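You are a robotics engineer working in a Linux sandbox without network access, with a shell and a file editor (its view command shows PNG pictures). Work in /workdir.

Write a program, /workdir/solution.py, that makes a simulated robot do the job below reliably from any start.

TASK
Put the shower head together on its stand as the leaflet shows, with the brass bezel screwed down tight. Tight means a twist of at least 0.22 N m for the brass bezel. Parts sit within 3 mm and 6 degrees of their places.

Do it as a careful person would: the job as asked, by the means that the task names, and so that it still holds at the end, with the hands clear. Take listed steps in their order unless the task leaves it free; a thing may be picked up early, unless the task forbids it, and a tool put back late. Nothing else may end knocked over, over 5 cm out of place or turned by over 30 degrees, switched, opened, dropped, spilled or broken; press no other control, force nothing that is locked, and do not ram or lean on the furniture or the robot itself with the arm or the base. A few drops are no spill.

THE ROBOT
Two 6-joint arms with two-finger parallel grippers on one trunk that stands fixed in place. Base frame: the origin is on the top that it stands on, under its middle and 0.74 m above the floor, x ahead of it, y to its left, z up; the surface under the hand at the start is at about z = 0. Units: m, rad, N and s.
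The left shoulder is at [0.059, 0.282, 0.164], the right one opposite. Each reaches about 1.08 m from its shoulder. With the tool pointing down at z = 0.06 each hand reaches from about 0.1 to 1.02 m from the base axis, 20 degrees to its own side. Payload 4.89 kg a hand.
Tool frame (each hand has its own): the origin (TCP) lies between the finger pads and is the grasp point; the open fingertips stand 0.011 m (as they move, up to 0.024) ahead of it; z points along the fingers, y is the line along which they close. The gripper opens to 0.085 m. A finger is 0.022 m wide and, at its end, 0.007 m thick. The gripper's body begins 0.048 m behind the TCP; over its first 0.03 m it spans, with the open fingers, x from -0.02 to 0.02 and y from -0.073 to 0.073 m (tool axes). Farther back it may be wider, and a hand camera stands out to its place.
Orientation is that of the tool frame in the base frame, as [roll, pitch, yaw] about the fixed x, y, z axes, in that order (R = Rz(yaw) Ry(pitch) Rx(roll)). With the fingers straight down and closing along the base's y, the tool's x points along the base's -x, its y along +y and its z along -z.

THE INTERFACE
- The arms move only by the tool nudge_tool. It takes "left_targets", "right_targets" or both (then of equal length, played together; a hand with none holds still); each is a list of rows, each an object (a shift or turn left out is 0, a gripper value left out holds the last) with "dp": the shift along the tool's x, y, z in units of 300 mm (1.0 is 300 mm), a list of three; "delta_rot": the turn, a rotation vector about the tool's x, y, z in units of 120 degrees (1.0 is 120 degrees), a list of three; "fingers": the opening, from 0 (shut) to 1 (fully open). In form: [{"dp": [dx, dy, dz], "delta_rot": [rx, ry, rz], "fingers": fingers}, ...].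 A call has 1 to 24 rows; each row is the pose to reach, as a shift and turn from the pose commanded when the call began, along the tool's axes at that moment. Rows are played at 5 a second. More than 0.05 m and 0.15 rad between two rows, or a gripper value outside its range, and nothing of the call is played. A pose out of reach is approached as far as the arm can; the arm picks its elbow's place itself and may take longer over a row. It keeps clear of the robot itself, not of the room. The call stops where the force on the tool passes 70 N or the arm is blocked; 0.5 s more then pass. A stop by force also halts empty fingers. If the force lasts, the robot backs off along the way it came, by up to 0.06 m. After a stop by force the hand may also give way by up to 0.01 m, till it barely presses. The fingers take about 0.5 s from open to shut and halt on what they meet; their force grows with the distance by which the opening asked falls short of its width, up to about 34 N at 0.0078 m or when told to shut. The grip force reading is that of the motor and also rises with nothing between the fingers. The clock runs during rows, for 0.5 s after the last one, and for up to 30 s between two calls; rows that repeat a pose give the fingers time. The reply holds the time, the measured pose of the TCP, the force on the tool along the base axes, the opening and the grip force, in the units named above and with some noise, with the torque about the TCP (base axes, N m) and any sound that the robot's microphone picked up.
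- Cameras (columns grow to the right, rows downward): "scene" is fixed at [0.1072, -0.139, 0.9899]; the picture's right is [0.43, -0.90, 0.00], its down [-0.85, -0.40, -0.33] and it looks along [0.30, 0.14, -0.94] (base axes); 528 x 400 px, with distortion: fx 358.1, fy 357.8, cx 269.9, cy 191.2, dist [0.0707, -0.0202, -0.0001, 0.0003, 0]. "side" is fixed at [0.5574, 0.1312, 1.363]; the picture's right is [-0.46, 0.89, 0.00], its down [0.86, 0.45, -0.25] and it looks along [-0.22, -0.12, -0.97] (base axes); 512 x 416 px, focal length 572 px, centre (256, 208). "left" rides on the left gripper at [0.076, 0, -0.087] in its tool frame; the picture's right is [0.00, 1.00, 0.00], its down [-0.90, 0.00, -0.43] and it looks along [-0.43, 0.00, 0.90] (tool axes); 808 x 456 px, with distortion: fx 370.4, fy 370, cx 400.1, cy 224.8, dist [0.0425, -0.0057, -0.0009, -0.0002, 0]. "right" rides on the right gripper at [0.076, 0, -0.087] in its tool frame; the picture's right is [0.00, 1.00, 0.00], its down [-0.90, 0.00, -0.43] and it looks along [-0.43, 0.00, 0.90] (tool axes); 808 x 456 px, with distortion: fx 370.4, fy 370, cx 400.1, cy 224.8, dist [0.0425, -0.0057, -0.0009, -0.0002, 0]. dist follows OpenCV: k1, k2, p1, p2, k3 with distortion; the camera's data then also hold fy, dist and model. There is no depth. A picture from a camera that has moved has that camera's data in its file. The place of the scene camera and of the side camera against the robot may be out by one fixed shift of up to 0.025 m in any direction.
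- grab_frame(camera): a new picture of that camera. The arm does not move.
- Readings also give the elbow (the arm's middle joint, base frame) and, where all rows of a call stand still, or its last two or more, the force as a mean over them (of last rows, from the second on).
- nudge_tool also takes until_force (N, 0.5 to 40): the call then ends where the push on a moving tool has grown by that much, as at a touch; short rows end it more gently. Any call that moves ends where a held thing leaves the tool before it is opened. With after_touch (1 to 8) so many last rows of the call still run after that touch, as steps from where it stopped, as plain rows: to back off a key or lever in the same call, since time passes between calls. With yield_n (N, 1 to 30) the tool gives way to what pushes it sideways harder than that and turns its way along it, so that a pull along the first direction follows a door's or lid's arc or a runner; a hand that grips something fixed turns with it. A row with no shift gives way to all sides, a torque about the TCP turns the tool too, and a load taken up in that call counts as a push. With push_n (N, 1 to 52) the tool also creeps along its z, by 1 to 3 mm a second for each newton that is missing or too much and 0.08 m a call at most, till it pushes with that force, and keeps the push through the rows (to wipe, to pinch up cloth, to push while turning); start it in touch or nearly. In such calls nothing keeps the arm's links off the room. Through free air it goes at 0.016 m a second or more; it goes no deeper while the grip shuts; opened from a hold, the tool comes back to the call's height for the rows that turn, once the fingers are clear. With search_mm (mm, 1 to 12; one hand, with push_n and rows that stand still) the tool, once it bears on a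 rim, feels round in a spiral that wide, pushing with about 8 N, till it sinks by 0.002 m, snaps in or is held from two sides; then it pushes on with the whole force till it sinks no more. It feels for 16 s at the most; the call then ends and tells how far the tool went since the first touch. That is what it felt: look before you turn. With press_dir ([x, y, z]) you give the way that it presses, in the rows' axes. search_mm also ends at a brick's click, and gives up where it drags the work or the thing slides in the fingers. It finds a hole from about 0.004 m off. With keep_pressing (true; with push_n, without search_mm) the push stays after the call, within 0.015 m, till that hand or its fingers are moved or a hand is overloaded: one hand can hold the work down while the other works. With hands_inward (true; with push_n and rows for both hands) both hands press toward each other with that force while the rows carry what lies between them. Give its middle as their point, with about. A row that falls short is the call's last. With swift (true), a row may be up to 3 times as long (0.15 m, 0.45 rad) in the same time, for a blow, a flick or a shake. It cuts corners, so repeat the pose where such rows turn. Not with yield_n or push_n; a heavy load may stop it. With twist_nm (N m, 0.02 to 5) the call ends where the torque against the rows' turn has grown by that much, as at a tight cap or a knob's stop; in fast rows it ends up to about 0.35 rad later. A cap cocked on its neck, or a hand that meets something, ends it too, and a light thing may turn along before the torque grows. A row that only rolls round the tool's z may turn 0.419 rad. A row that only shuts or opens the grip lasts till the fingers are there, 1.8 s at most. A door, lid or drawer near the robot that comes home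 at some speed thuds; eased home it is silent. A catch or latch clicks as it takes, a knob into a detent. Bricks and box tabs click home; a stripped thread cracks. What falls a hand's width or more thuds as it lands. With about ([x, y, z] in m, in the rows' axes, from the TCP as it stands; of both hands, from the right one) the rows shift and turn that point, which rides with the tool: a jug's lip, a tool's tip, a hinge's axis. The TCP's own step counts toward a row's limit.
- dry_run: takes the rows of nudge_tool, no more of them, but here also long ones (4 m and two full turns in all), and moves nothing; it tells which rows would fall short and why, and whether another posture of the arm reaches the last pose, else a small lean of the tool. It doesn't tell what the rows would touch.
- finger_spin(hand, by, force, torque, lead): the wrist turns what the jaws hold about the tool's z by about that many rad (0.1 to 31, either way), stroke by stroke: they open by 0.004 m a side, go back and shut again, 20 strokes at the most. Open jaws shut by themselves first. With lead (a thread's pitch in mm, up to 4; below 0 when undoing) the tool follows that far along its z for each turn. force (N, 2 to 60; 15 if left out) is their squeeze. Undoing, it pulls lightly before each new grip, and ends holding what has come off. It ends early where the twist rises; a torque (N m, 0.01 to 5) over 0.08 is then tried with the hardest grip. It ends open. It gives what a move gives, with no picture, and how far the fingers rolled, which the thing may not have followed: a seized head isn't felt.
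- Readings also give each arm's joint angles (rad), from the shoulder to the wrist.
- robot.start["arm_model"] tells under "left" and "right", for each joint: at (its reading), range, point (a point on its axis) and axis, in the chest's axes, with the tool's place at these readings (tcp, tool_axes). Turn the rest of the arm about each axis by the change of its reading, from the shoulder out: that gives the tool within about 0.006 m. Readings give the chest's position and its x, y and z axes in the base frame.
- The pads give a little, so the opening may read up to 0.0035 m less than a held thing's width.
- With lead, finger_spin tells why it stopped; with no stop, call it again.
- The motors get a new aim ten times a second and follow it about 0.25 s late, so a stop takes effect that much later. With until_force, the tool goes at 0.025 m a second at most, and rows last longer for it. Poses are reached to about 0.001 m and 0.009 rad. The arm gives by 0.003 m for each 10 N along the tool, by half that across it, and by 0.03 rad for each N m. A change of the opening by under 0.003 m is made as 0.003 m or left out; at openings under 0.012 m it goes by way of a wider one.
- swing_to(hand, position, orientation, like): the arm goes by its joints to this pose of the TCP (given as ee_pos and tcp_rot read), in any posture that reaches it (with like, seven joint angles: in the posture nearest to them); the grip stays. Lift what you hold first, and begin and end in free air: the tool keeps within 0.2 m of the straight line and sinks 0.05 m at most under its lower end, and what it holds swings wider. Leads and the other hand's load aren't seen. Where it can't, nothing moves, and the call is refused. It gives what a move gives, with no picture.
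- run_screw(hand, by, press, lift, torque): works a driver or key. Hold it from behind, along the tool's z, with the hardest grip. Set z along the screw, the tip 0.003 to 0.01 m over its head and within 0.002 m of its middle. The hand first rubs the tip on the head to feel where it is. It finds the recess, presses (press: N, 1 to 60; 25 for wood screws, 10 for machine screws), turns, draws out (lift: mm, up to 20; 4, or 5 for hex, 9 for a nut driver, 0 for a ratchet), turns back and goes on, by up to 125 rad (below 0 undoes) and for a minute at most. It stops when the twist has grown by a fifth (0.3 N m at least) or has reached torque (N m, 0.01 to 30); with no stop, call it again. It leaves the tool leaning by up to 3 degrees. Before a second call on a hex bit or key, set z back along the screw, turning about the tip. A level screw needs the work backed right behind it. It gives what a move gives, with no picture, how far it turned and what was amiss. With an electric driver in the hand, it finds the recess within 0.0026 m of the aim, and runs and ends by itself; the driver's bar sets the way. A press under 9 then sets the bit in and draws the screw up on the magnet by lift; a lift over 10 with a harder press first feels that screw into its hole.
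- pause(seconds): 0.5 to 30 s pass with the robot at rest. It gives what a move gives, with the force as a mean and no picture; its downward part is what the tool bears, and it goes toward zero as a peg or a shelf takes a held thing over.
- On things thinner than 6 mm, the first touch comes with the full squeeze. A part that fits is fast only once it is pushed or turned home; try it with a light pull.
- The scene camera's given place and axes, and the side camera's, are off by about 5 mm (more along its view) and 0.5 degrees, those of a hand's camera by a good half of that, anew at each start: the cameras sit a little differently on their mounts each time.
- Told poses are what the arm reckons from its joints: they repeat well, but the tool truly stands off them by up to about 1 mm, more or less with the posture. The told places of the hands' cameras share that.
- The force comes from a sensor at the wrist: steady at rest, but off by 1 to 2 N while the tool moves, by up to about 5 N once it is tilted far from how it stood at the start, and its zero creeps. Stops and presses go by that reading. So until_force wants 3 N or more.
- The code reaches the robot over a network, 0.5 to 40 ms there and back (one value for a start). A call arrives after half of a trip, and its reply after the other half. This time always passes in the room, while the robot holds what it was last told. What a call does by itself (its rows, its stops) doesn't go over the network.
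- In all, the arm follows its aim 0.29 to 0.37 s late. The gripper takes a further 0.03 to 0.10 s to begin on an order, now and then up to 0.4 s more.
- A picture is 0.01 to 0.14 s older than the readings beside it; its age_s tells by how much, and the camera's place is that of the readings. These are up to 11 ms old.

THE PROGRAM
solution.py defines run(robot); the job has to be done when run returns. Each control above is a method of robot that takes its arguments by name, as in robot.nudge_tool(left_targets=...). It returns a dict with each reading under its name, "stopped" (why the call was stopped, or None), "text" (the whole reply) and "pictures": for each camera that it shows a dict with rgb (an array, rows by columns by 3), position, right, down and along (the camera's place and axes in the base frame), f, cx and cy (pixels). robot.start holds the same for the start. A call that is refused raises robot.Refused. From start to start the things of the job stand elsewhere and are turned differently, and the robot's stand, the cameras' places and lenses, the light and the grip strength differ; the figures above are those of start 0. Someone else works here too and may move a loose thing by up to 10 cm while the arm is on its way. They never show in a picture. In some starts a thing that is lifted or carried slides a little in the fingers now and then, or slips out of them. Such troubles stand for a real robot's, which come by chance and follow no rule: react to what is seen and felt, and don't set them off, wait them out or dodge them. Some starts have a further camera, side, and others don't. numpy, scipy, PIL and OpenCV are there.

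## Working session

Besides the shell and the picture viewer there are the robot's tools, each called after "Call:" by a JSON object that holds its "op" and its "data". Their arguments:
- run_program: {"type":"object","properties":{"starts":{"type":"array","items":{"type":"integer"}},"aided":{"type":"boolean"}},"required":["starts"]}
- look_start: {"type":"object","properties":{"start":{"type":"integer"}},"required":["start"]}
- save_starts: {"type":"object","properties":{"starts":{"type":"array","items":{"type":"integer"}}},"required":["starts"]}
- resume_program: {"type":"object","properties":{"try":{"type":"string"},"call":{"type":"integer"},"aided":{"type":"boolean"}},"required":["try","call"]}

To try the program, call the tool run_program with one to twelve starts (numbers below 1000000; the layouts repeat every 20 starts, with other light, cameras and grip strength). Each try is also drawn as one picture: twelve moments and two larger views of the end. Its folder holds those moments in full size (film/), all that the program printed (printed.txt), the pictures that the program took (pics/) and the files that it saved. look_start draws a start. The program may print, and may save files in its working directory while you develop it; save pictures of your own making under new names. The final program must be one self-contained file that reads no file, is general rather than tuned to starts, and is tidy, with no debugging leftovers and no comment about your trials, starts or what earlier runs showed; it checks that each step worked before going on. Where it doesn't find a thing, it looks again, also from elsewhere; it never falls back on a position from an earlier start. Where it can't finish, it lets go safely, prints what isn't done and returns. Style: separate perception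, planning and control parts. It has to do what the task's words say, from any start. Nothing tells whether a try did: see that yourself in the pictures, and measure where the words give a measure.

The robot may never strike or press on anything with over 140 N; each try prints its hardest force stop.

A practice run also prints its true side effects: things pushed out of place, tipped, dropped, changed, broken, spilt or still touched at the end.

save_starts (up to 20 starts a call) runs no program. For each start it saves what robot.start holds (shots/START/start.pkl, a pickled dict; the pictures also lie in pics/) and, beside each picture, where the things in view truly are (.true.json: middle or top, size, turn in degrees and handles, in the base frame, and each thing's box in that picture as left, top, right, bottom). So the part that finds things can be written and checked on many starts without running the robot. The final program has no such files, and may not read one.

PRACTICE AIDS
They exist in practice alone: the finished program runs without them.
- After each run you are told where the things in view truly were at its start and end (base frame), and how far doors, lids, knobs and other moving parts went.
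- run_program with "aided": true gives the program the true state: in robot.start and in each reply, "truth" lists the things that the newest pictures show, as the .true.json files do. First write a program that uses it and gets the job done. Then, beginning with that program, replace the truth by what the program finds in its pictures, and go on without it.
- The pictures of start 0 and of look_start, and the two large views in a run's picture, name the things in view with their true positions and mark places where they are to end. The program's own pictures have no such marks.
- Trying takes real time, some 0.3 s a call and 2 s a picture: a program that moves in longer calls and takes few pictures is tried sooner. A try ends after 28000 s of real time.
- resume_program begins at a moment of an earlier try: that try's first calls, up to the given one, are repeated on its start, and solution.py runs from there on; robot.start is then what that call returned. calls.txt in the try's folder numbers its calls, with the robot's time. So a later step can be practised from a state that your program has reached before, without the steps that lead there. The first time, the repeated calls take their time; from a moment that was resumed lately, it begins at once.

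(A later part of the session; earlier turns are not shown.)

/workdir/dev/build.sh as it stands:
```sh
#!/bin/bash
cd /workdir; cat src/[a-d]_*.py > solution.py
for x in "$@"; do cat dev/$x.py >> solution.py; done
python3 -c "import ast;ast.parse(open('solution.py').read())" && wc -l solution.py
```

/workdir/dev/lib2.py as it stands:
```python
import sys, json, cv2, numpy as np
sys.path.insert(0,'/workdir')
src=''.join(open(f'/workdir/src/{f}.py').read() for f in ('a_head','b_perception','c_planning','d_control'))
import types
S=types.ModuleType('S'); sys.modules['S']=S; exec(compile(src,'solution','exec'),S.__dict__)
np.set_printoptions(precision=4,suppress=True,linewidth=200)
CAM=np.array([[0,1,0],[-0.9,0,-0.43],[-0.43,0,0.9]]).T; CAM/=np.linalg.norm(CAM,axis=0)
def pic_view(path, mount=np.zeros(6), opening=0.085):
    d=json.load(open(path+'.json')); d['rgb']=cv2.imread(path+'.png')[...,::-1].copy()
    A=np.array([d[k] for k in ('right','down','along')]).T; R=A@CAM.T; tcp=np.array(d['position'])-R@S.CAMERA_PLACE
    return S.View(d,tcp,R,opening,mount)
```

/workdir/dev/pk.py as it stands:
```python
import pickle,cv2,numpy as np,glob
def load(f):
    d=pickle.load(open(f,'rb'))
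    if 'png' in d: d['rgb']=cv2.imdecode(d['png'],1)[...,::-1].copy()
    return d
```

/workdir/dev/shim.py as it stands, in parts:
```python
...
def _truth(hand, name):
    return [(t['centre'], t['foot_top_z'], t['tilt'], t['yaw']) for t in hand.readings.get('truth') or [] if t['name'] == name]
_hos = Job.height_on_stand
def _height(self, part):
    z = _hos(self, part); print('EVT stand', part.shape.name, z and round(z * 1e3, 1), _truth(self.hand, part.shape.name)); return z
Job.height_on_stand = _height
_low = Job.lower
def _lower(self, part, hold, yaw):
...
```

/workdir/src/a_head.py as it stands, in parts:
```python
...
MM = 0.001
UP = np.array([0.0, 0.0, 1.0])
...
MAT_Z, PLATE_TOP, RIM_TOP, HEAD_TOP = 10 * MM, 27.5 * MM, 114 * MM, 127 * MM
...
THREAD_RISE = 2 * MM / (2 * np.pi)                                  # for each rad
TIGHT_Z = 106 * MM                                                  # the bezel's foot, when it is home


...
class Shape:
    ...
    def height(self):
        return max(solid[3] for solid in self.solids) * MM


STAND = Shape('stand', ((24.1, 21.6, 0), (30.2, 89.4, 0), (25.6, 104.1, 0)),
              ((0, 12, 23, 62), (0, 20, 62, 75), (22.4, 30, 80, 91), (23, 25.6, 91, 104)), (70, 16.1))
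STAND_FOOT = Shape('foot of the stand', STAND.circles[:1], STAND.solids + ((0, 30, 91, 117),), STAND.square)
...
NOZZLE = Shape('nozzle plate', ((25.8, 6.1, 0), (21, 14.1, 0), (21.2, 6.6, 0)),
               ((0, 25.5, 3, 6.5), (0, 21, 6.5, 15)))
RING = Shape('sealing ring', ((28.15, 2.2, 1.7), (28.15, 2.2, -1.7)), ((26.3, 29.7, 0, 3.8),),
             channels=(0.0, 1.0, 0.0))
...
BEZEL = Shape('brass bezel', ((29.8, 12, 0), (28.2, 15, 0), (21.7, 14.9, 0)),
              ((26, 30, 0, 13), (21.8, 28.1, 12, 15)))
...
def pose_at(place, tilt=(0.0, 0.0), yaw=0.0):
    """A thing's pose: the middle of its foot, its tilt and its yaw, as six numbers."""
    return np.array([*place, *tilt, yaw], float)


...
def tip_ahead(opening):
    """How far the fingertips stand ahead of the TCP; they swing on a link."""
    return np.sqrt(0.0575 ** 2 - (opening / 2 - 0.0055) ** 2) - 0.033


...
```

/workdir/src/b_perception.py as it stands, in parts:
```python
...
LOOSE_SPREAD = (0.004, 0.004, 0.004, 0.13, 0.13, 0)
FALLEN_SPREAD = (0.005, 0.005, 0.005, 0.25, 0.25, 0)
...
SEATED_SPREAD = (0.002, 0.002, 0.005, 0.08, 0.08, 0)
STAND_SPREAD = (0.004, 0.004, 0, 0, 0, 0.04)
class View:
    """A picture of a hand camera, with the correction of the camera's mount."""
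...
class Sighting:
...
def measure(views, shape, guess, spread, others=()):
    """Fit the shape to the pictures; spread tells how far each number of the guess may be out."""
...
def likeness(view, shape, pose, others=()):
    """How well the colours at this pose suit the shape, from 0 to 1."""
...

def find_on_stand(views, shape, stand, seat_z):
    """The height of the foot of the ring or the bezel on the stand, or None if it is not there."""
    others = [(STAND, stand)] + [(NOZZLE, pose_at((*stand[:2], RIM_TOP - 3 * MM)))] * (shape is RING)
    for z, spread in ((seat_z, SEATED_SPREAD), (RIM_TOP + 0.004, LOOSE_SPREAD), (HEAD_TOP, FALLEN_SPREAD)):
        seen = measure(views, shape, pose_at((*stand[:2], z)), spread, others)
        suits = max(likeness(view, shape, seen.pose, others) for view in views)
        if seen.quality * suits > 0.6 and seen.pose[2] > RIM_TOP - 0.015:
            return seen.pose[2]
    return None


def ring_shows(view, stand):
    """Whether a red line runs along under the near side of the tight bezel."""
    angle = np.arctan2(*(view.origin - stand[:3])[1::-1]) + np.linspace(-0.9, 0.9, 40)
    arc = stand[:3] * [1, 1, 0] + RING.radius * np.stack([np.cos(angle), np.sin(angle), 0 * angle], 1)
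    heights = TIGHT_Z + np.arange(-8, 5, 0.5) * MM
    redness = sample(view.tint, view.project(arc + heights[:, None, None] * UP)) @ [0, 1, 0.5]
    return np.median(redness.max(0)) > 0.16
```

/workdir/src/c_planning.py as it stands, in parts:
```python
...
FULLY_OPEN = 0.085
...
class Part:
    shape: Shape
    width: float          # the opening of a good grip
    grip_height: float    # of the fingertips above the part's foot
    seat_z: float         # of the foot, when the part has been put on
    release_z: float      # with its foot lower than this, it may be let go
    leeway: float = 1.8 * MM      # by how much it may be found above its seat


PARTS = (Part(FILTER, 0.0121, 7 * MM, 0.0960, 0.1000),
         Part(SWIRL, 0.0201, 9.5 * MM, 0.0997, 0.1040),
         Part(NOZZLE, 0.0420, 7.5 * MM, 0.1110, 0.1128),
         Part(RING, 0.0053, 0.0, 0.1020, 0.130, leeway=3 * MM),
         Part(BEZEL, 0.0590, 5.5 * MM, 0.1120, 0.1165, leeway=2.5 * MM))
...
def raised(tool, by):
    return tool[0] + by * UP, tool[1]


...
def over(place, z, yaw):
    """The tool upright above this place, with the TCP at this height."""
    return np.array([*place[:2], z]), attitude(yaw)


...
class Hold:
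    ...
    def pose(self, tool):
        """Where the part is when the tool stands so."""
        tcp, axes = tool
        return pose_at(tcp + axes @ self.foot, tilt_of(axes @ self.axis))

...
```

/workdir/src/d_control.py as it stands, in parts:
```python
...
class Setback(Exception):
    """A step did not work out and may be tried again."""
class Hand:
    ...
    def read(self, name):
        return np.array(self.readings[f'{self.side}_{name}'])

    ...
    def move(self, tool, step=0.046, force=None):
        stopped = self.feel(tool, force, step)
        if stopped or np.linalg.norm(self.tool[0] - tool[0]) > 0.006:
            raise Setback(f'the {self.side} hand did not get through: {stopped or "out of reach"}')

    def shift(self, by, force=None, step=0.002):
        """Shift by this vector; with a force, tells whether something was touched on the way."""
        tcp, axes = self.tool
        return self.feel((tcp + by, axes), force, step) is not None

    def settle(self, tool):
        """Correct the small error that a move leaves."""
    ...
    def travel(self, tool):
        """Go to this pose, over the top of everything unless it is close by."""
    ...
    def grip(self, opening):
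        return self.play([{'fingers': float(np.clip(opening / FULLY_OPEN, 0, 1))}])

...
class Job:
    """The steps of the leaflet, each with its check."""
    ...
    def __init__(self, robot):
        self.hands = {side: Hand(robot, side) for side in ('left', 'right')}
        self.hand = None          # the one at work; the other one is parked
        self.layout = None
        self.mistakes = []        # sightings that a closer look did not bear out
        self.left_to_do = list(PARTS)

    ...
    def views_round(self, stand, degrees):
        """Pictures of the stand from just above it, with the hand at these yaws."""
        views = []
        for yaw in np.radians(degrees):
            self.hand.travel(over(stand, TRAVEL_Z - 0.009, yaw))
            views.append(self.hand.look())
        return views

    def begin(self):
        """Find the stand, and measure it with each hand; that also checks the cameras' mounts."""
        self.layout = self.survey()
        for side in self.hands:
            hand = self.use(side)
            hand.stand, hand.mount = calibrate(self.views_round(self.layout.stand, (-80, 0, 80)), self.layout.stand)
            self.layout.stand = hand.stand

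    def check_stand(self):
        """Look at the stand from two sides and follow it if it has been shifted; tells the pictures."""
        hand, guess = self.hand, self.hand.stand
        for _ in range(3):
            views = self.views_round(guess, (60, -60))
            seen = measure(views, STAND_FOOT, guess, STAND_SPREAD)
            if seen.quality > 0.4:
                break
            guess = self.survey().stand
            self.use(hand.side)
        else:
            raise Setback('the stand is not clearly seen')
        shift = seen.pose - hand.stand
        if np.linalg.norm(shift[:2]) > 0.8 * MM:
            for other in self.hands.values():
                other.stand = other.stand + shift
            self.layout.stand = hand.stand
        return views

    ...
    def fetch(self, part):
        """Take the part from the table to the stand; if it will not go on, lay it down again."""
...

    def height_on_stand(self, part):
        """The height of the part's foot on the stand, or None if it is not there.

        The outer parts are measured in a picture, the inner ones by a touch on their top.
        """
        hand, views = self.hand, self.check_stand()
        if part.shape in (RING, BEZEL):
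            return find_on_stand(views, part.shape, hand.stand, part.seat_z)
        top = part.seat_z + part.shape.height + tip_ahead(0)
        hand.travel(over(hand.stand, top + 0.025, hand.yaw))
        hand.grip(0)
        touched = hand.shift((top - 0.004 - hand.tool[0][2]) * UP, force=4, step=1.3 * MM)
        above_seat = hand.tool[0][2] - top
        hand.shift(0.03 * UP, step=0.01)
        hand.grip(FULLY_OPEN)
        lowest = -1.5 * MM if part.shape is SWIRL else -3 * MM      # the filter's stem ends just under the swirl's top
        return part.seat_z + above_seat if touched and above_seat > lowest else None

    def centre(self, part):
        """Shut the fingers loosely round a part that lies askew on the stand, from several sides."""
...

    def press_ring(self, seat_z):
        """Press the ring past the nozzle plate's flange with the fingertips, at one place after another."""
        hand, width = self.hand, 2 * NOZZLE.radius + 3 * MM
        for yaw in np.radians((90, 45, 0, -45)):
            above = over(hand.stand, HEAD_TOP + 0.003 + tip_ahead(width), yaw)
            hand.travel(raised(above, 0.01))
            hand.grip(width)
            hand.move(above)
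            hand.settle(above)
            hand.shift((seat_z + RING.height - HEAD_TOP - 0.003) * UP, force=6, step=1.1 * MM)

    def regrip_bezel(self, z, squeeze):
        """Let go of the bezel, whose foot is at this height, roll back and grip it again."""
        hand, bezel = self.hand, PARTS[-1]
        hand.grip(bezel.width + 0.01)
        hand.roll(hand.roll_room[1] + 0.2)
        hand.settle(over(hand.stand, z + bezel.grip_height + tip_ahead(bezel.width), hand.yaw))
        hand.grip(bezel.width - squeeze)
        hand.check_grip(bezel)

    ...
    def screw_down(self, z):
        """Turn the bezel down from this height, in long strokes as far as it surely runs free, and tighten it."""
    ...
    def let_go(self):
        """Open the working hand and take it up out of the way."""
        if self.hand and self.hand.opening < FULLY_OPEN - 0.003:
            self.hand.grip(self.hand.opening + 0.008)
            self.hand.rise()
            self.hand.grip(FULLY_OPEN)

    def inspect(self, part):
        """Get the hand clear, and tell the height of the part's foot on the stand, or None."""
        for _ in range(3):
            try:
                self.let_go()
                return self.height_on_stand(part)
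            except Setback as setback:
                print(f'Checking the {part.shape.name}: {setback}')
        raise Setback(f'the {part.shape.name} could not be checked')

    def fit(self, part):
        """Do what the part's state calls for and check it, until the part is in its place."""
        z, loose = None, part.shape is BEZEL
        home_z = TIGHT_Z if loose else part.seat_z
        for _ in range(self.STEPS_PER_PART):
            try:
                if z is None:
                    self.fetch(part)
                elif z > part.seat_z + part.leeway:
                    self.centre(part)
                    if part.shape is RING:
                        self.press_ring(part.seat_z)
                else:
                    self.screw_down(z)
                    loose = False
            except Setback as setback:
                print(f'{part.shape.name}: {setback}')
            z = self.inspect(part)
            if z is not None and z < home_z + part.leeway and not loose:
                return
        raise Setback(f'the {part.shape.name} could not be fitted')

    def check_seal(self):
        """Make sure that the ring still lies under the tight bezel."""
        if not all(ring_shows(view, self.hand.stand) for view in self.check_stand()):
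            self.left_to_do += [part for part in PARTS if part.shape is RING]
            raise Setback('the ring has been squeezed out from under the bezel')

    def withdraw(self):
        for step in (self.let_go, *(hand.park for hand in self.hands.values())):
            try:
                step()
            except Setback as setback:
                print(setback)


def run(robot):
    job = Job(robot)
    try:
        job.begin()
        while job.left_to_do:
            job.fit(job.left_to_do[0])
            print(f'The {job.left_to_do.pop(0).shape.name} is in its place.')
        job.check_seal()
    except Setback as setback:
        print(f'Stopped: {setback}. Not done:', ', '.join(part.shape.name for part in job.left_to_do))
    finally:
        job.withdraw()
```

```bash
cd /workdir/dev; cat > t26.py <<'E'
from lib2 import *
import glob, pickle, re, os
from multiprocessing import Pool
from pk import load
def view(f):
    d=load(f); return S.View(d,d['tcp'],d['R'],d['opening'],d['mount']), d['stand']
def one(run):
    out=[]; seen=set()
    for f in sorted(glob.glob(run+'/m_*.pkl')):
        m=pickle.load(open(f,'rb'))
        if m['caller']!='find_on_stand' or m['view'] in seen: continue
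        seen.add(m['view']); n=int(m['view'][1:4])
        (a,_),(b,stand)=[view(f'{run}/v{k:03d}_views_round.pkl') for k in (n-1,n)]
        vs=[a,b]; shape,seat=(S.RING,0.102) if m['shape'][0]=='s' else (S.BEZEL,0.112)
        others=[(S.STAND,stand)]+[(S.NOZZLE,S.pose_at((*stand[:2],S.RIM_TOP-0.003)))]*(shape is S.RING)
        res=[]
        for z,spread in ((seat,S.SEATED_SPREAD),(S.RIM_TOP+0.004,S.LOOSE_SPREAD),(S.HEAD_TOP,S.FALLEN_SPREAD)):
            s=S.measure(vs,shape,S.pose_at((*stand[:2],z)),spread,others)
            res.append((s.quality*max(S.likeness(v,shape,s.pose,others) for v in vs),s.pose[2]*1e3,np.degrees(np.linalg.norm(s.pose[3:5])),np.linalg.norm(s.pose[:2]-stand[:2])*1e3))
        noz=[S.likeness(v,S.NOZZLE,S.pose_at((*stand[:2],0.111))) for v in vs]
        out.append((os.path.basename(run),n,m['shape'][:4],res,noz))
    return out
if __name__=='__main__':
    cv2.setNumThreads(1)
    runs=sorted(glob.glob('/workdir/runs/08[01]_*')+glob.glob('/workdir/runs/077_*')+glob.glob('/workdir/runs/060_*'))
    with Pool(2) as p: R=sum(p.map(one,runs),[])
    pickle.dump(R,open('/tmp/t26.pkl','wb')); print(len(R))
E
ls ../runs/081_start275/*.pkl | wc -l; OMP_NUM_THREADS=1 OPENBLAS_NUM_THREADS=1 timeout 560 python3 t26.py; python3 - <<'E'
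import pickle,numpy as np,collections
R=pickle.load(open('/tmp/t26.pkl','rb')); G=collections.defaultdict(list)
for run,n,s,res,noz in R:
    first=next((r for r in res if r[0]>0.6 and r[1]>99),None); best=max(res); best=best if best[0]>0.6 and best[1]>99 else None
    if (first is None)!=(best is None) or (first and abs(first[1]-best[1])>0.7): print('DIFF',run,n,s,np.round(res,2).tolist())
    key=(s,None if best is None else ('low' if best[1]<(105 if s=='seal' else 108) else 'mid' if best[1]<114.5 else 'high'))
    G[key].append((*(best or max(res)),min(noz),max(noz)))
for k,v in sorted(G.items(),key=str):
    v=np.array(v); print(k,len(v),'q,z,tilt,off,nozmin,nozmax'); print('   min',v.min(0).round(2),'\n   med',np.median(v,0).round(2),'\n   max',v.max(0).round(2))
E
```

```text
86
128
('bras', 'low') 36 q,z,tilt,off,nozmin,nozmax
   min [8.100e-01 1.053e+02 7.000e-02 3.000e-02 1.000e+00 1.000e+00] 
   med [  0.87 105.85   0.35   0.32   1.     1.  ] 
   max [  0.92 106.89   1.69   1.25   1.     1.  ]
('bras', 'mid') 36 q,z,tilt,off,nozmin,nozmax
   min [8.8000e-01 1.1121e+02 5.0000e-02 2.0000e-02 1.0000e+00 1.0000e+00] 
   med [  0.93 111.85   0.26   0.17   1.     1.  ] 
   max [  0.96 112.31   0.83   0.74   1.     1.  ]
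('bras', None) 6 q,z,tilt,off,nozmin,nozmax
   min [  0.   104.07   1.14   1.13   1.     1.  ] 
   med [  0.   107.19  11.56   3.08   1.     1.  ] 
   max [  0.   110.04  15.47   4.27   1.     1.  ]
('seal', 'low') 36 q,z,tilt,off,nozmin,nozmax
   min [8.7000e-01 1.0012e+02 7.0000e-02 2.0000e-01 1.0000e+00 1.0000e+00] 
   med [  0.94 101.84   1.38   0.85   1.     1.  ] 
   max [  0.96 102.78   3.57   1.99   1.     1.  ]
('seal', 'mid') 8 q,z,tilt,off,nozmin,nozmax
   min [  0.94 110.6   12.51   0.21   1.     1.  ] 
   med [  0.97 111.06  16.55   0.39   1.     1.  ] 
   max [  0.99 112.21  19.31   1.67   1.     1.  ]
('seal', None) 6 q,z,tilt,off,nozmin,nozmax
   min [ 0.   99.69  3.62  0.49  1.    1.  ] 
   med [  0.   112.93   4.48   0.66   1.     1.  ] 
   max [  0.14 115.54  21.15   1.88   1.     1.  ]
```

```bash
cd /workdir; mkdir -p dev/backup && cp -r src dev/backup/src_082; python3 - <<'E'
import re
def sub(path, old, new):
    s=open(path).read(); assert s.count(old)==1, (path, old[:60], s.count(old)); open(path,'w').write(s.replace(old,new))
P='src/b_perception.py'; D='src/d_control.py'; C='src/c_planning.py'; A='src/a_head.py'
sub(A,'''TIGHT_Z = 106 * MM                                                  # the bezel's foot, when it is home
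''','''NOZZLE_Z, TIGHT_Z = 111 * MM, 106 * MM                              # the feet of nozzle plate and bezel at home
''')
s=open(P).read(); i=s.index('def find_on_stand'); j=s.index('def ring_shows')
s=s[:i]+'''def find_on_stand(views, shape, stand, seat_z):
    """The pose of the ring or the bezel on the stand, or None if it is not there."""
    others = [(STAND, stand)] + [(NOZZLE, pose_at((*stand[:2], NOZZLE_Z)))] * (shape is RING)
    found = []
    for z, spread in ((seat_z, SEATED_SPREAD), (RIM_TOP + 0.004, LOOSE_SPREAD), (HEAD_TOP, FALLEN_SPREAD)):
        seen = measure(views, shape, pose_at((*stand[:2], z)), spread, others)
        suits = max(likeness(view, shape, seen.pose, others) for view in views)
        found.append(Sighting(seen.pose, seen.quality * suits))
    best = max(found, key=lambda seen: seen.quality)
    return best.pose if best.quality > 0.6 and best.pose[2] > RIM_TOP - 0.015 else None


def nozzle_shows(view, stand):
    """Whether the nozzle plate's rings of holes are on top of the stand."""
    return likeness(view, NOZZLE, pose_at((*stand[:2], NOZZLE_Z))) > 0.3


'''+s[j:]
open(P,'w').write(s)
sub(C,'''    leeway: float = 1.8 * MM      # by how much it may be found above its seat
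''','''    leeway: float = 1.8 * MM      # by how much it may be found above its seat

    def sits(self, pose, z):
        """Whether the part, found at this pose, lies level with its foot down at this height."""
        return pose[2] < z + self.leeway and np.linalg.norm(pose[3:5]) < np.radians(5.5)
''')
sub(C,"Part(NOZZLE, 0.0420, 7.5 * MM, 0.1110, 0.1128)","Part(NOZZLE, 0.0420, 7.5 * MM, NOZZLE_Z, 0.1128)")
sub(D,'''        self.mistakes = []        # sightings that a closer look did not bear out
''','''        self.views = []           # the latest close pictures of the stand
        self.mistakes = []        # sightings that a closer look did not bear out
''')
sub(D,'''follow it if it has been shifted; tells the pictures."""''','''follow it if it has been shifted."""''')
sub(D,'''            views = self.views_round(guess, (60, -60))
            seen = measure(views, STAND_FOOT, guess, STAND_SPREAD)
''','''            self.views = self.views_round(guess, (60, -60))
            seen = measure(self.views, STAND_FOOT, guess, STAND_SPREAD)
''')
sub(D,'''            self.layout.stand = hand.stand
        return views

    def search''','''            self.layout.stand = hand.stand

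    def search''')
sub(D,'''    def height_on_stand(self, part):
        """The height of the part's foot on the stand, or None if it is not there.

        The outer parts are measured in a picture, the inner ones by a touch on their top.
        """
        hand, views = self.hand, self.check_stand()
        if part.shape in (RING, BEZEL):
            return find_on_stand(views, part.shape, hand.stand, part.seat_z)
''','''    def pose_on_stand(self, part):
        """The part's pose on the stand, or None if it is not there.

        The outer parts are measured in pictures, the inner ones by a touch on their top.
        """
        hand = self.hand
        self.check_stand()
        if part.shape in (RING, BEZEL):
            return find_on_stand(self.views, part.shape, hand.stand, part.seat_z)
''')
sub(D,"        return part.seat_z + above_seat if touched and above_seat > lowest else None\n",
      "        return pose_at((*hand.stand[:2], part.seat_z + above_seat)) if touched and above_seat > lowest else None\n")
s=open(D).read(); i=s.index('    def press_ring'); j=s.index('    def regrip_bezel')
s=s[:i]+'''    def press_ring(self, ring, seat_z):
        """Press the ring's high side past the nozzle plate's flange with a fingertip.

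        The ring may end up between the pads, so they open before the hand goes up again.
        """
        hand, width = self.hand, 2 * NOZZLE.radius + 3 * MM
        yaw = (np.arctan2(ring[4], ring[3]) + np.pi / 2) % np.pi - np.pi / 2
        above = over(hand.stand, HEAD_TOP + 0.003 + tip_ahead(width), yaw)
        hand.travel(raised(above, 0.01))
        hand.grip(width)
        hand.move(above)
        hand.settle(above)
        hand.shift((seat_z + RING.height - HEAD_TOP - 0.003) * UP, force=6, step=1.1 * MM)
        hand.grip(FULLY_OPEN)

    def straighten(self, part, pose):
        """Help a part that lies askew on the stand down to its seat."""
        if part.shape is RING and np.linalg.norm(pose[:2] - self.hand.stand[:2]) < 2.5 * MM:
            self.press_ring(pose, part.seat_z)
        else:
            self.centre(part)

'''+s[j:]
i=s.index('    def inspect'); j=s.index('    def withdraw')
s=s[:i]+'''    def inspect(self, part):
        """Get the hand clear, and tell the part's pose on the stand, or None."""
        for _ in range(3):
            try:
                self.let_go()
                return self.pose_on_stand(part)
            except Setback as setback:
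                print(f'Checking the {part.shape.name}: {setback}')
        raise Setback(f'the {part.shape.name} could not be checked')

    def fit(self, part):
        """Do what the part's state calls for and check it, until the part is in its place."""
        pose, loose = None, part.shape is BEZEL
        home_z = TIGHT_Z if loose else part.seat_z
        for _ in range(self.STEPS_PER_PART):
            try:
                if pose is None:
                    self.fetch(part)
                elif not part.sits(pose, part.seat_z):
                    self.straighten(part, pose)
                else:
                    self.screw_down(pose[2])
                    loose = False
            except Setback as setback:
                print(f'{part.shape.name}: {setback}')
            pose = self.inspect(part)
            if pose is not None and part.sits(pose, home_z) and not loose:
                return
        raise Setback(f'the {part.shape.name} could not be fitted')

    def still_there(self, shape, shows):
        """Whether a part that was fitted earlier still shows in its place; if not, it is to do again."""
        if any(all(shows(view, self.hand.stand) for view in views) for views in self.looks_at_stand()):
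            return True
        print(f'The {shape.name} has left its place.')
        self.left_to_do = [part for part in PARTS if part.shape is shape or part in self.left_to_do]
        return False

    def looks_at_stand(self):
        """The latest pictures of the stand and then, if they are asked for, new ones."""
        yield self.views
        self.check_stand()
        yield self.views

    def assemble(self):
        """Fit the parts in their order, and see that the last two do not displace the ones before them."""
        while self.left_to_do:
            part = self.left_to_do[0]
            self.fit(part)
            self.left_to_do.remove(part)
            print(f'The {part.shape.name} is in its place.')
            if part.shape is RING:
                self.still_there(NOZZLE, nozzle_shows)
        if not all([self.still_there(NOZZLE, nozzle_shows), self.still_there(RING, ring_shows)]):
            raise Setback('the bezel is tight, but a part is missing under it')

'''+s[j:]
s=s.replace('''        while job.left_to_do:
            job.fit(job.left_to_do[0])
            print(f'The {job.left_to_do.pop(0).shape.name} is in its place.')
        job.check_seal()
''','''        job.assemble()
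''')
open(D,'w').write(s)
sub('dev/shim.py','''_hos = Job.height_on_stand
def _height(self, part):
    z = _hos(self, part); print('EVT stand', part.shape.name, z and round(z * 1e3, 1), _truth(self.hand, part.shape.name)); return z
Job.height_on_stand = _height
''','''_hos = Job.pose_on_stand
def _height(self, part):
    p = _hos(self, part); print('EVT stand', part.shape.name, None if p is None else 'z %.1f off %.1f tilt %s' % (p[2] * 1e3, np.linalg.norm(p[:2] - self.hand.stand[:2]) * 1e3, np.degrees(p[3:5]).round(0)), _truth(self.hand, part.shape.name), 'noz', [t[::2] for t in _truth(self.hand, 'nozzle plate')]); return p
Job.pose_on_stand = _height
''')
E
python3 - <<'E'
import sys; sys.path.insert(0,'/workdir/dev')
p='/workdir/src/d_control.py'; s=open(p).read()
i=s.index('    def still_there'); j=s.index('    def assemble')
s=s[:i]+'''    def still_there(self, shape, shows):
        """Whether a part that was fitted earlier still shows in its place; if not, it is to do again."""
        for _ in range(2):
            if all(shows(view, self.hand.stand) for view in self.views):
                return True
            self.check_stand()
        print(f'The {shape.name} has left its place.')
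        self.left_to_do = [part for part in PARTS if part.shape is shape or part in self.left_to_do]
        return False

'''+s[j:]
open(p,'w').write(s)
E
cat > dev/x19.py <<'E'

# ring let go off-centre on purpose, so that the straightening is exercised; filter, swirl and bezel are skipped
_lower0 = Job.lower; _ONCE = []
def _askew(self, part, hold, yaw):
    z = _lower0(self, part, hold, yaw)
    if part.shape is RING and not _ONCE:
        _ONCE.append(1); rng = np.random.default_rng(int(abs(self.hand.stand[0] * 1e8)) % 100000)
        a, r = rng.uniform(0, 2 * np.pi), rng.uniform(*OFF) * MM
        self.hand.shift(rng.uniform(*RISE) * MM * UP); self.hand.shift(r * np.array([np.cos(a), np.sin(a), 0])); print('EVT OFFSET %.1f' % (r * 1e3))
    return z
Job.lower = _askew
_begin0 = Job.begin
def _begin1(self):
    _begin0(self); del self.left_to_do[:2]
Job.begin = _begin1
_fit0 = Job.fit
def _fit1(self, part):
    if part.shape is BEZEL: raise Setback('end of experiment')
    _fit0(self, part)
Job.fit = _fit1
OFF, RISE = (1.5, 5), (1, 5)
E
dev/build.sh shim x19; sed -n '/def inspect/,$p' src/d_control.py
```

```text
1361 solution.py
    def inspect(self, part):
        """Get the hand clear, and tell the part's pose on the stand, or None."""
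        for _ in range(3):
            try:
                self.let_go()
                return self.pose_on_stand(part)
            except Setback as setback:
                print(f'Checking the {part.shape.name}: {setback}')
        raise Setback(f'the {part.shape.name} could not be checked')

    def fit(self, part):
        """Do what the part's state calls for and check it, until the part is in its place."""
        pose, loose = None, part.shape is BEZEL
        home_z = TIGHT_Z if loose else part.seat_z
        for _ in range(self.STEPS_PER_PART):
            try:
                if pose is None:
                    self.fetch(part)
                elif not part.sits(pose, part.seat_z):
                    self.straighten(part, pose)
                else:
                    self.screw_down(pose[2])
                    loose = False
            except Setback as setback:
                print(f'{part.shape.name}: {setback}')
            pose = self.inspect(part)
            if pose is not None and part.sits(pose, home_z) and not loose:
                return
        raise Setback(f'the {part.shape.name} could not be fitted')

    def still_there(self, shape, shows):
        """Whether a part that was fitted earlier still shows in its place; if not, it is to do again."""
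        for _ in range(2):
            if all(shows(view, self.hand.stand) for view in self.views):
                return True
            self.check_stand()
        print(f'The {shape.name} has left its place.')
        self.left_to_do = [part for part in PARTS if part.shape is shape or part in self.left_to_do]
        return False

    def assemble(self):
        """Fit the parts in their order, and see that the last two do not displace the ones before them."""
        while self.left_to_do:
            part = self.left_to_do[0]
            self.fit(part)
            self.left_to_do.remove(part)
            print(f'The {part.shape.name} is in its place.')
            if part.shape is RING:
                self.still_there(NOZZLE, nozzle_shows)
        if not all([self.still_there(NOZZLE, nozzle_shows), self.still_there(RING, ring_shows)]):
            raise Setback('the bezel is tight, but a part is missing under it')

    def withdraw(self):
        for step in (self.let_go, *(hand.park for hand in self.hands.values())):
            try:
                step()
            except Setback as setback:
                print(setback)


def run(robot):
    job = Job(robot)
    try:
        job.begin()
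        job.assemble()
    except Setback as setback:
        print(f'Stopped: {setback}. Not done:', ', '.join(part.shape.name for part in job.left_to_do))
    finally:
        job.withdraw()
```

Call:
{"op": "run_program", "data": {"starts": [140,141,142,143,144,145,146,147,148,149,150,151], "aided": true}}

```text
start 140: the program ran to its end; ended at 139 s after 95 calls; force stops 0; side effects: none; picture: runs/086_start140/film.png
truly, at the start (base frame, m): filter screen middle [0.386, 0.235, 0.019], turned 125.0 degrees; swirl insert middle [0.469, 0.013, 0.018], turned -111.0 degrees; nozzle plate middle [0.386, 0.151, 0.018], turned 136.0 degrees; sealing ring middle [0.315, -0.24, 0.021], turned -90.0 degrees; brass bezel middle [0.459, -0.13, 0.018], turned -89.0 degrees; shower head leaflet middle [0.657, -0.076, 0.133], turned -95.0 degrees; shower head shell middle [0.335, -0.035, 0.062], turned -90.0 degrees; shower head board middle [0.37, -0.035, 0.011], turned -90.0 degrees
truly, at the end (base frame, m): filter screen middle [0.386, 0.235, 0.019], turned 125.0 degrees; swirl insert middle [0.469, 0.013, 0.018], turned -111.0 degrees; nozzle plate middle [0.335, -0.035, 0.119], turned 135.0 degrees; sealing ring middle [0.335, -0.036, 0.104], turned -91.0 degrees; brass bezel middle [0.459, -0.13, 0.018], turned -89.0 degrees

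start 141: the program ran to its end; ended at 228 s after 152 calls; force stops 0; side effects: none; picture: runs/086_start141/film.png
truly, at the start (base frame, m): filter screen middle [0.222, 0.153, 0.019], turned 153.0 degrees; swirl insert middle [0.474, -0.098, 0.018], turned 103.0 degrees; nozzle plate middle [0.499, 0.096, 0.018], turned -142.0 degrees; sealing ring middle [0.315, -0.19, 0.021], turned -90.0 degrees; brass bezel middle [0.483, -0.192, 0.018], turned 136.0 degrees; shower head leaflet middle [0.668, 0.014, 0.133], turned -92.0 degrees
truly, at the end (base frame, m): filter screen middle [0.222, 0.153, 0.019], turned 153.0 degrees; swirl insert middle [0.474, -0.098, 0.018], turned 103.0 degrees; nozzle plate middle [0.335, 0.014, 0.119], turned -144.0 degrees; sealing ring middle [0.335, 0.016, 0.104], turned -94.0 degrees; brass bezel middle [0.483, -0.192, 0.018], turned 136.0 degrees

start 142: the program ran to its end; ended at 361 s after 222 calls; force stops 0; side effects: none; picture: runs/086_start142/film.png
truly, at the start (base frame, m): filter screen middle [0.273, 0.098, 0.019], turned -88.0 degrees; swirl insert middle [0.376, -0.158, 0.018], turned 45.0 degrees; nozzle plate middle [0.493, -0.002, 0.018], turned 51.0 degrees; sealing ring middle [0.315, -0.24, 0.021], turned -90.0 degrees; brass bezel middle [0.44, -0.25, 0.018], turned -90.0 degrees; shower head leaflet middle [0.657, -0.055, 0.133], turned -87.0 degrees; shower head shell middle [0.335, -0.035, 0.062], turned -90.0 degrees; shower head board middle [0.37, -0.035, 0.011], turned -90.0 degrees
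truly, at the end (base frame, m): filter screen middle [0.273, 0.098, 0.019], turned -88.0 degrees; swirl insert middle [0.376, -0.158, 0.018], turned 45.0 degrees; nozzle plate middle [0.335, -0.035, 0.119], turned 52.0 degrees; sealing ring middle [0.333, -0.036, 0.113], turned -91.0 degrees; brass bezel middle [0.44, -0.25, 0.018], turned -90.0 degrees

start 143: the program ran to its end; ended at 246 s after 150 calls; force stops 0; side effects: none; picture: runs/086_start143/film.png
truly, at the start (base frame, m): filter screen middle [0.177, 0.182, 0.019], turned 45.0 degrees; swirl insert middle [0.436, -0.001, 0.018], turned 161.0 degrees; nozzle plate middle [0.395, 0.173, 0.018], turned -61.0 degrees; sealing ring middle [0.265, -0.19, 0.021], turned -90.0 degrees; brass bezel middle [0.372, -0.132, 0.018], turned 155.0 degrees; shower head leaflet middle [0.621, -0.026, 0.133], turned -89.0 degrees
truly, at the end (base frame, m): filter screen middle [0.177, 0.182, 0.019], turned 45.0 degrees; swirl insert middle [0.436, -0.001, 0.018], turned 161.0 degrees; nozzle plate middle [0.285, 0.016, 0.119], turned -60.0 degrees; sealing ring middle [0.284, 0.015, 0.104], turned -90.0 degrees; brass bezel middle [0.372, -0.132, 0.018], turned 155.0 degrees

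start 144: the program ran to its end; ended at 156 s after 98 calls; force stops 0; side effects: none; picture: runs/086_start144/film.png
truly, at the start (base frame, m): filter screen middle [0.268, 0.19, 0.019], turned 76.0 degrees; swirl insert middle [0.496, -0.047, 0.018], turned 43.0 degrees; nozzle plate middle [0.406, 0.207, 0.018], turned -21.0 degrees; sealing ring middle [0.315, -0.19, 0.021], turned -90.0 degrees; brass bezel middle [0.49, -0.159, 0.018], turned 122.0 degrees; shower head leaflet middle [0.657, -0.024, 0.133], turned -91.0 degrees; shower head board middle [0.37, 0.015, 0.011], turned -90.0 degrees; shower head shell middle [0.335, 0.015, 0.062], turned -90.0 degrees
truly, at the end (base frame, m): filter screen middle [0.268, 0.19, 0.019], turned 76.0 degrees; swirl insert middle [0.496, -0.047, 0.018], turned 43.0 degrees; nozzle plate middle [0.335, 0.015, 0.119], turned -22.0 degrees; sealing ring middle [0.335, 0.016, 0.104], turned -88.0 degrees; brass bezel middle [0.49, -0.159, 0.018], turned 122.0 degrees

start 145: the program ran to its end; ended at 350 s after 209 calls; force stops 0; side effects: none; picture: runs/086_start145/film.png
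truly, at the start (base frame, m): filter screen middle [0.264, 0.188, 0.019], turned -32.0 degrees; swirl insert middle [0.494, 0.076, 0.018], turned -18.0 degrees; nozzle plate middle [0.404, 0.175, 0.018], turned 171.0 degrees; sealing ring middle [0.315, -0.24, 0.021], turned -90.0 degrees; brass bezel middle [0.41, -0.249, 0.018], turned 99.0 degrees; shower head leaflet middle [0.657, -0.046, 0.133], turned -92.0 degrees; shower head shell middle [0.335, -0.035, 0.062], turned -90.0 degrees; shower head board middle [0.37, -0.035, 0.011], turned -90.0 degrees
truly, at the end (base frame, m): filter screen middle [0.264, 0.188, 0.019], turned -32.0 degrees; swirl insert middle [0.494, 0.076, 0.018], turned -18.0 degrees; nozzle plate middle [0.336, -0.035, 0.119], turned 170.0 degrees; sealing ring middle [0.338, -0.036, 0.113], turned -95.0 degrees; brass bezel middle [0.41, -0.249, 0.018], turned 99.0 degrees

start 146: the program ran to its end; ended at 371 s after 219 calls; force stops 0; side effects: none; picture: runs/086_start146/film.png
truly, at the start (base frame, m): filter screen middle [0.234, 0.138, 0.019], turned 143.0 degrees; swirl insert middle [0.509, -0.002, 0.018], turned -170.0 degrees; nozzle plate middle [0.356, 0.202, 0.018], turned -118.0 degrees; sealing ring middle [0.315, -0.19, 0.021], turned -90.0 degrees; brass bezel middle [0.432, -0.152, 0.018], turned 165.0 degrees; shower head leaflet middle [0.666, 0.031, 0.133], turned -90.0 degrees; shower head shell middle [0.335, 0.015, 0.062], turned -90.0 degrees; shower head board middle [0.37, 0.015, 0.011], turned -90.0 degrees
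truly, at the end (base frame, m): filter screen middle [0.234, 0.138, 0.019], turned 143.0 degrees; swirl insert middle [0.509, -0.002, 0.018], turned -170.0 degrees; nozzle plate middle [0.336, 0.015, 0.119], turned -119.0 degrees; sealing ring middle [0.335, 0.013, 0.113], turned -83.0 degrees; brass bezel middle [0.432, -0.152, 0.018], turned 165.0 degrees

start 147: the program ran to its end; ended at 374 s after 219 calls; force stops 0; side effects: none; picture: runs/086_start147/film.png
truly, at the start (base frame, m): filter screen middle [0.226, 0.061, 0.019], turned -77.0 degrees; swirl insert middle [0.494, 0.018, 0.018], turned 27.0 degrees; nozzle plate middle [0.346, 0.148, 0.018], turned 150.0 degrees; sealing ring middle [0.315, -0.19, 0.021], turned -90.0 degrees; brass bezel middle [0.467, -0.127, 0.018], turned -97.0 degrees; shower head leaflet middle [0.65, -0.093, 0.133], turned -91.0 degrees; shower head shell middle [0.335, 0.015, 0.062], turned -90.0 degrees; shower head board middle [0.37, 0.015, 0.011], turned -90.0 degrees
truly, at the end (base frame, m): filter screen middle [0.226, 0.061, 0.019], turned -77.0 degrees; swirl insert middle [0.494, 0.018, 0.018], turned 27.0 degrees; nozzle plate middle [0.334, 0.015, 0.119], turned 149.0 degrees; sealing ring middle [0.336, 0.015, 0.104], turned -92.0 degrees; brass bezel middle [0.467, -0.127, 0.018], turned -97.0 degrees

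start 148: the program ran to its end; ended at 173 s after 111 calls; force stops 0; side effects: none; picture: runs/086_start148/film.png
truly, at the start (base frame, m): filter screen middle [0.252, -0.149, 0.019], turned 34.0 degrees; swirl insert middle [0.453, -0.065, 0.018], turned 154.0 degrees; nozzle plate middle [0.485, 0.035, 0.018], turned -178.0 degrees; sealing ring middle [0.315, -0.24, 0.021], turned -90.0 degrees; brass bezel middle [0.444, -0.227, 0.018], turned 14.0 degrees; shower head leaflet middle [0.636, 0.001, 0.133], turned -90.0 degrees; shower head shell middle [0.335, -0.035, 0.062], turned -90.0 degrees; shower head board middle [0.37, -0.035, 0.011], turned -90.0 degrees
truly, at the end (base frame, m): filter screen middle [0.252, -0.149, 0.019], turned 34.0 degrees; swirl insert middle [0.453, -0.065, 0.018], turned 154.0 degrees; nozzle plate middle [0.335, -0.035, 0.119], turned -150.0 degrees; sealing ring middle [0.336, -0.035, 0.104], turned -89.0 degrees; brass bezel middle [0.444, -0.227, 0.018], turned 14.0 degrees

start 149: the program ran to its end; ended at 141 s after 93 calls; force stops 0; side effects: none; picture: runs/086_start149/film.png
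truly, at the start (base frame, m): filter screen middle [0.242, 0.027, 0.019], turned -16.0 degrees; swirl insert middle [0.452, -0.047, 0.018], turned 53.0 degrees; nozzle plate middle [0.471, -0.243, 0.018], turned -137.0 degrees; sealing ring middle [0.315, -0.29, 0.021], turned -90.0 degrees; brass bezel middle [0.35, -0.21, 0.018], turned 179.0 degrees; shower head leaflet middle [0.661, -0.006, 0.133], turned -87.0 degrees; shower head shell middle [0.335, -0.085, 0.062], turned -90.0 degrees; shower head board middle [0.37, -0.085, 0.011], turned -90.0 degrees
truly, at the end (base frame, m): filter screen middle [0.242, 0.027, 0.019], turned -16.0 degrees; swirl insert middle [0.452, -0.047, 0.018], turned 53.0 degrees; nozzle plate middle [0.335, -0.085, 0.119], turned -138.0 degrees; sealing ring middle [0.336, -0.084, 0.104], turned -90.0 degrees; brass bezel middle [0.35, -0.21, 0.018], turned 179.0 degrees

start 150: the program ran to its end; ended at 143 s after 106 calls; force stops 0; side effects: none; picture: runs/086_start150/film.png
truly, at the start (base frame, m): filter screen middle [0.259, 0.234, 0.019], turned 100.0 degrees; swirl insert middle [0.392, -0.136, 0.018], turned -96.0 degrees; nozzle plate middle [0.405, 0.208, 0.018], turned -64.0 degrees; sealing ring middle [0.265, -0.14, 0.021], turned -90.0 degrees; brass bezel middle [0.448, 0.021, 0.018], turned -14.0 degrees; shower head leaflet middle [0.604, 0.082, 0.133], turned -90.0 degrees
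truly, at the end (base frame, m): filter screen middle [0.259, 0.234, 0.019], turned 100.0 degrees; swirl insert middle [0.392, -0.136, 0.018], turned -96.0 degrees; nozzle plate middle [0.285, 0.065, 0.119], turned -58.0 degrees; sealing ring middle [0.285, 0.065, 0.104], turned -85.0 degrees; brass bezel middle [0.448, 0.021, 0.018], turned -14.0 degrees

start 151: the program ran to its end; ended at 354 s after 220 calls; force stops 0; side effects: none; picture: runs/086_start151/film.png
truly, at the start (base frame, m): filter screen middle [0.121, -0.03, 0.019], turned 146.0 degrees; swirl insert middle [0.356, -0.22, 0.018], turned 18.0 degrees; nozzle plate middle [0.289, 0.121, 0.018], turned -168.0 degrees; sealing ring middle [0.215, -0.29, 0.021], turned -90.0 degrees; brass bezel middle [0.34, -0.3, 0.018], turned -90.0 degrees; shower head leaflet middle [0.553, -0.064, 0.133], turned -85.0 degrees
truly, at the end (base frame, m): filter screen middle [0.121, -0.03, 0.019], turned 146.0 degrees; swirl insert middle [0.356, -0.22, 0.018], turned 18.0 degrees; nozzle plate middle [0.235, -0.084, 0.119], turned -168.0 degrees; sealing ring middle [0.234, -0.083, 0.112], turned -91.0 degrees; brass bezel middle [0.34, -0.3, 0.018], turned -90.0 degrees
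```

```bash
cd /workdir; for r in runs/086*; do echo "== $r"; grep -E "EVT OFFSET|EVT stand seal|shift<press_ring|^sealing|Stopped" $r/printed.txt | sed -E 's/EVT stand sealing ring //; s/ noz .*//; s/^ +[0-9.]+ . feel<shift<press_ring n=[0-9]+ \{[^}]*\}/      press/; s/\["stopped in row ([0-9]+).*/ STOP \1/' | cut -c1-130 | head -9; done
```

```text
== runs/086_start140
EVT OFFSET 3.5
z 101.9 off 1.2 tilt [-0. -1.] [([0.335, -0.036, 0.104], [0.102, 0.106], 0, -91.0)]
Stopped: end of experiment. Not done: brass bezel
== runs/086_start141
EVT OFFSET 4.8
z 112.5 off 2.2 tilt [19. -3.] [([0.334, 0.012, 0.114], [0.101, 0.127], 21, -95.0)]
      press p=[334.4  16.1 126.9] yaw=-10 F=[0.5 1.  1.3] Tz=0.04 w=54.4 
z 112.6 off 2.6 tilt [20. -3.] [([0.334, 0.012, 0.114], [0.101, 0.127], 21, -96.0)]
z 110.9 off 0.7 tilt [16. -3.] [([0.335, 0.014, 0.112], [0.101, 0.124], 17, -95.0)]
      press p=[334.9  16.1 126.7] yaw=-12 F=[-0.2  0.4  0.4] Tz=0.01 w=54.4 
z 110.9 off 0.4 tilt [16. -4.] [([0.335, 0.014, 0.112], [0.101, 0.124], 17, -95.0)]
      press p=[334.4  15.9 126.2] yaw=-14 F=[-0.4  0.7  0.6] Tz=0.00 w=54.4 
z 101.9 off 0.7 tilt [-0. -0.] [([0.335, 0.016, 0.104], [0.102, 0.106], 0, -94.0)]
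== runs/086_start142
EVT OFFSET 2.4
z 112.4 off 1.1 tilt [ 15. -13.] [([0.334, -0.036, 0.114], [0.098, 0.13], 21, -90.0)]
      press p=[335.3 -35.3 126.6] yaw=-40 F=[-0.3  0.2  0.2] Tz=0.01 w=54.4 
z 112.1 off 1.1 tilt [ 15. -13.] [([0.334, -0.036, 0.114], [0.098, 0.13], 21, -90.0)]
      press p=[335.  -35.8 126.5] yaw=-41 F=[ 0.2 -0.3  0.2] Tz=0.01 w=54.4 
z 112.4 off 1.1 tilt [ 16. -13.] [([0.334, -0.036, 0.114], [0.098, 0.13], 21, -90.0)]
      press p=[335.5 -35.2 125.5] yaw=-40 F=[-1.1 -0.1  0.7] Tz=0.00 w=54.4 
z 112.0 off 0.8 tilt [ 15. -13.] [([0.334, -0.036, 0.114], [0.098, 0.13], 20, -90.0)]
      press p=[335.  -34.9 126.2] yaw=-42 F=[0.  0.3 0.4] Tz=0.00 w=54.4 
== runs/086_start143
EVT OFFSET 2.0
z 112.0 off 1.5 tilt [-18.  -0.] [([0.285, 0.017, 0.113], [0.102, 0.125], 19, -89.0)]
      press p=[286.5  14.8 126. ] yaw=1 F=[-0.4 -0.3  0.8] Tz=-0.01 w=54.0 
z 111.8 off 1.3 tilt [-18.  -0.] [([0.285, 0.017, 0.113], [0.102, 0.125], 19, -89.0)]
      press p=[286.2  14.8 126. ] yaw=2 F=[-0.4  0.   0.2] Tz=0.00 w=54.0 
z 112.0 off 1.3 tilt [-18.  -0.] [([0.285, 0.017, 0.113], [0.102, 0.125], 19, -89.0)]
      press p=[285.8  14.9 125.7] yaw=1 F=[-0.2 -0.7  0.3] Tz=-0.01 w=54.0 
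z 111.2 off 0.8 tilt [-17.  -1.] [([0.285, 0.016, 0.113], [0.102, 0.124], 18, -89.0)]
      press p=[286.4  14.6 126.2] yaw=5 F=[-0.3 -0.2  0.1] Tz=-0.01 w=54.0 
== runs/086_start144
EVT OFFSET 1.7
z 110.2 off 0.6 tilt [14. -5.] [([0.335, 0.015, 0.112], [0.099, 0.124], 16, -87.0)]
      press p=[333.8  15.6 125.7] yaw=-21 F=[-0.1 -0.5  0.9] Tz=0.02 w=54.1 
z 101.1 off 1.1 tilt [3. 0.] [([0.335, 0.016, 0.104], [0.102, 0.106], 0, -88.0)]
Stopped: end of experiment. Not done: brass bezel
== runs/086_start145
EVT OFFSET 2.2
z 112.3 off 1.7 tilt [10. 17.] [([0.337, -0.036, 0.114], [0.099, 0.129], 20, -95.0)]
      press p=[336.3 -34.4 126.5] yaw=60 F=[-0.5 -0.2  0.7] Tz=0.00 w=54.3 
z 112.4 off 2.2 tilt [ 9. 16.] [([0.337, -0.036, 0.114], [0.099, 0.129], 20, -95.0)]
      press p=[336.7 -34.8 126.3] yaw=60 F=[-0.6 -0.1  0.6] Tz=0.02 w=54.3 
z 112.8 off 1.9 tilt [ 9. 17.] [([0.337, -0.036, 0.114], [0.099, 0.129], 20, -95.0)]
      press p=[335.9 -35.1 126.1] yaw=60 F=[-0.1  0.4  0.8] Tz=0.04 w=54.3 
z 112.1 off 1.8 tilt [ 9. 16.] [([0.337, -0.036, 0.114], [0.099, 0.129], 20, -95.0)]
      press p=[336.2 -35.1 126. ] yaw=60 F=[0.2 0.8 1. ] Tz=0.01 w=54.3 
== runs/086_start146
EVT OFFSET 4.3
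z 113.0 off 2.4 tilt [20. -3.] [([0.335, 0.012, 0.114], [0.1, 0.129], 22, -84.0)]
      press p=[334.6  16.1 126.5] yaw=-8 F=[-0.1  0.4  1.9] Tz=-0.01 w=53.9 
z 112.7 off 2.2 tilt [21. -4.] [([0.335, 0.012, 0.114], [0.1, 0.129], 21, -83.0)]
      press p=[334.2  15.5 126.1] yaw=-9 F=[-0.3  0.3  0.3] Tz=0.00 w=53.9 
z 112.9 off 2.1 tilt [21. -4.] [([0.335, 0.012, 0.114], [0.1, 0.129], 21, -83.0)]
      press p=[334.8  15.8 126.4] yaw=-9 F=[0.  0.5 0.4] Tz=0.00 w=53.9 
z 112.8 off 2.3 tilt [21. -4.] [([0.335, 0.012, 0.114], [0.1, 0.129], 21, -83.0)]
      press p=[334.4  15.7 126.1] yaw=-10 F=[0.  0.2 0.5] Tz=0.01 w=53.9 
== runs/086_start147
EVT OFFSET 3.5
z 112.3 off 2.2 tilt [ -2. -21.] [([0.332, 0.015, 0.114], [0.101, 0.128], 21, -89.0)]
      press p=[334.2  15.3 126.6] yaw=86 F=[-0.4 -0.4  0.4] Tz=0.00 w=54.0 
z 112.5 off 2.4 tilt [ -2. -21.] [([0.332, 0.015, 0.114], [0.101, 0.128], 21, -89.0)]
      press p=[334.6  15.4 126.8] yaw=86 F=[ 0.3 -0.2  0.5] Tz=0.01 w=54.0 
z 112.3 off 2.3 tilt [ -2. -21.] [([0.332, 0.015, 0.114], [0.101, 0.128], 21, -89.0)]
      press p=[334.2  15.9 126.1] yaw=85 F=[-0.1 -0.2  0.4] Tz=0.00 w=54.5 
z 112.2 off 2.2 tilt [ -2. -21.] [([0.332, 0.015, 0.114], [0.101, 0.128], 21, -89.0)]
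      press p=[334.5  15.8 126.4] yaw=85 F=[-0.2 -0.4  0.1] Tz=0.01 w=54.5 
== runs/086_start148
EVT OFFSET 1.7
z 102.6 off 0.4 tilt [ 3. -1.] [([0.336, -0.035, 0.104], [0.102, 0.106], 0, -89.0)]
Stopped: end of experiment. Not done: brass bezel
== runs/086_start149
EVT OFFSET 2.5
z 101.7 off 0.6 tilt [-0. -1.] [([0.336, -0.084, 0.104], [0.102, 0.106], 0, -90.0)]
Stopped: end of experiment. Not done: brass bezel
== runs/086_start150
EVT OFFSET 1.9
z 102.2 off 0.4 tilt [-0. -3.] [([0.285, 0.065, 0.104], [0.102, 0.106], 0, -85.0)]
Stopped: end of experiment. Not done: brass bezel
== runs/086_start151
EVT OFFSET 2.5
z 111.7 off 1.0 tilt [-16.  -8.] [([0.234, -0.084, 0.113], [0.099, 0.128], 19, -91.0)]
      press p=[235.4 -84.3 126.2] yaw=27 F=[0.2 0.2 0.2] Tz=0.01 w=54.4 
z 111.1 off 1.5 tilt [-14. -10.] [([0.234, -0.084, 0.113], [0.098, 0.127], 18, -92.0)]
      press p=[235.7 -83.7 126.8] yaw=37 F=[0.1 0.2 0.2] Tz=0.00 w=54.4 
z 111.3 off 1.5 tilt [-14. -11.] [([0.234, -0.084, 0.113], [0.098, 0.127], 18, -92.0)]
      press p=[235.1 -84.5 126. ] yaw=37 F=[-0.1  0.5  0.5] Tz=0.00 w=54.4 
z 111.1 off 1.6 tilt [-13. -10.] [([0.234, -0.084, 0.113], [0.098, 0.127], 18, -92.0)]
      press p=[235.6 -83.9 126.7] yaw=36 F=[-0.2  0.3  0.2] Tz=0.01 w=54.4 
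```

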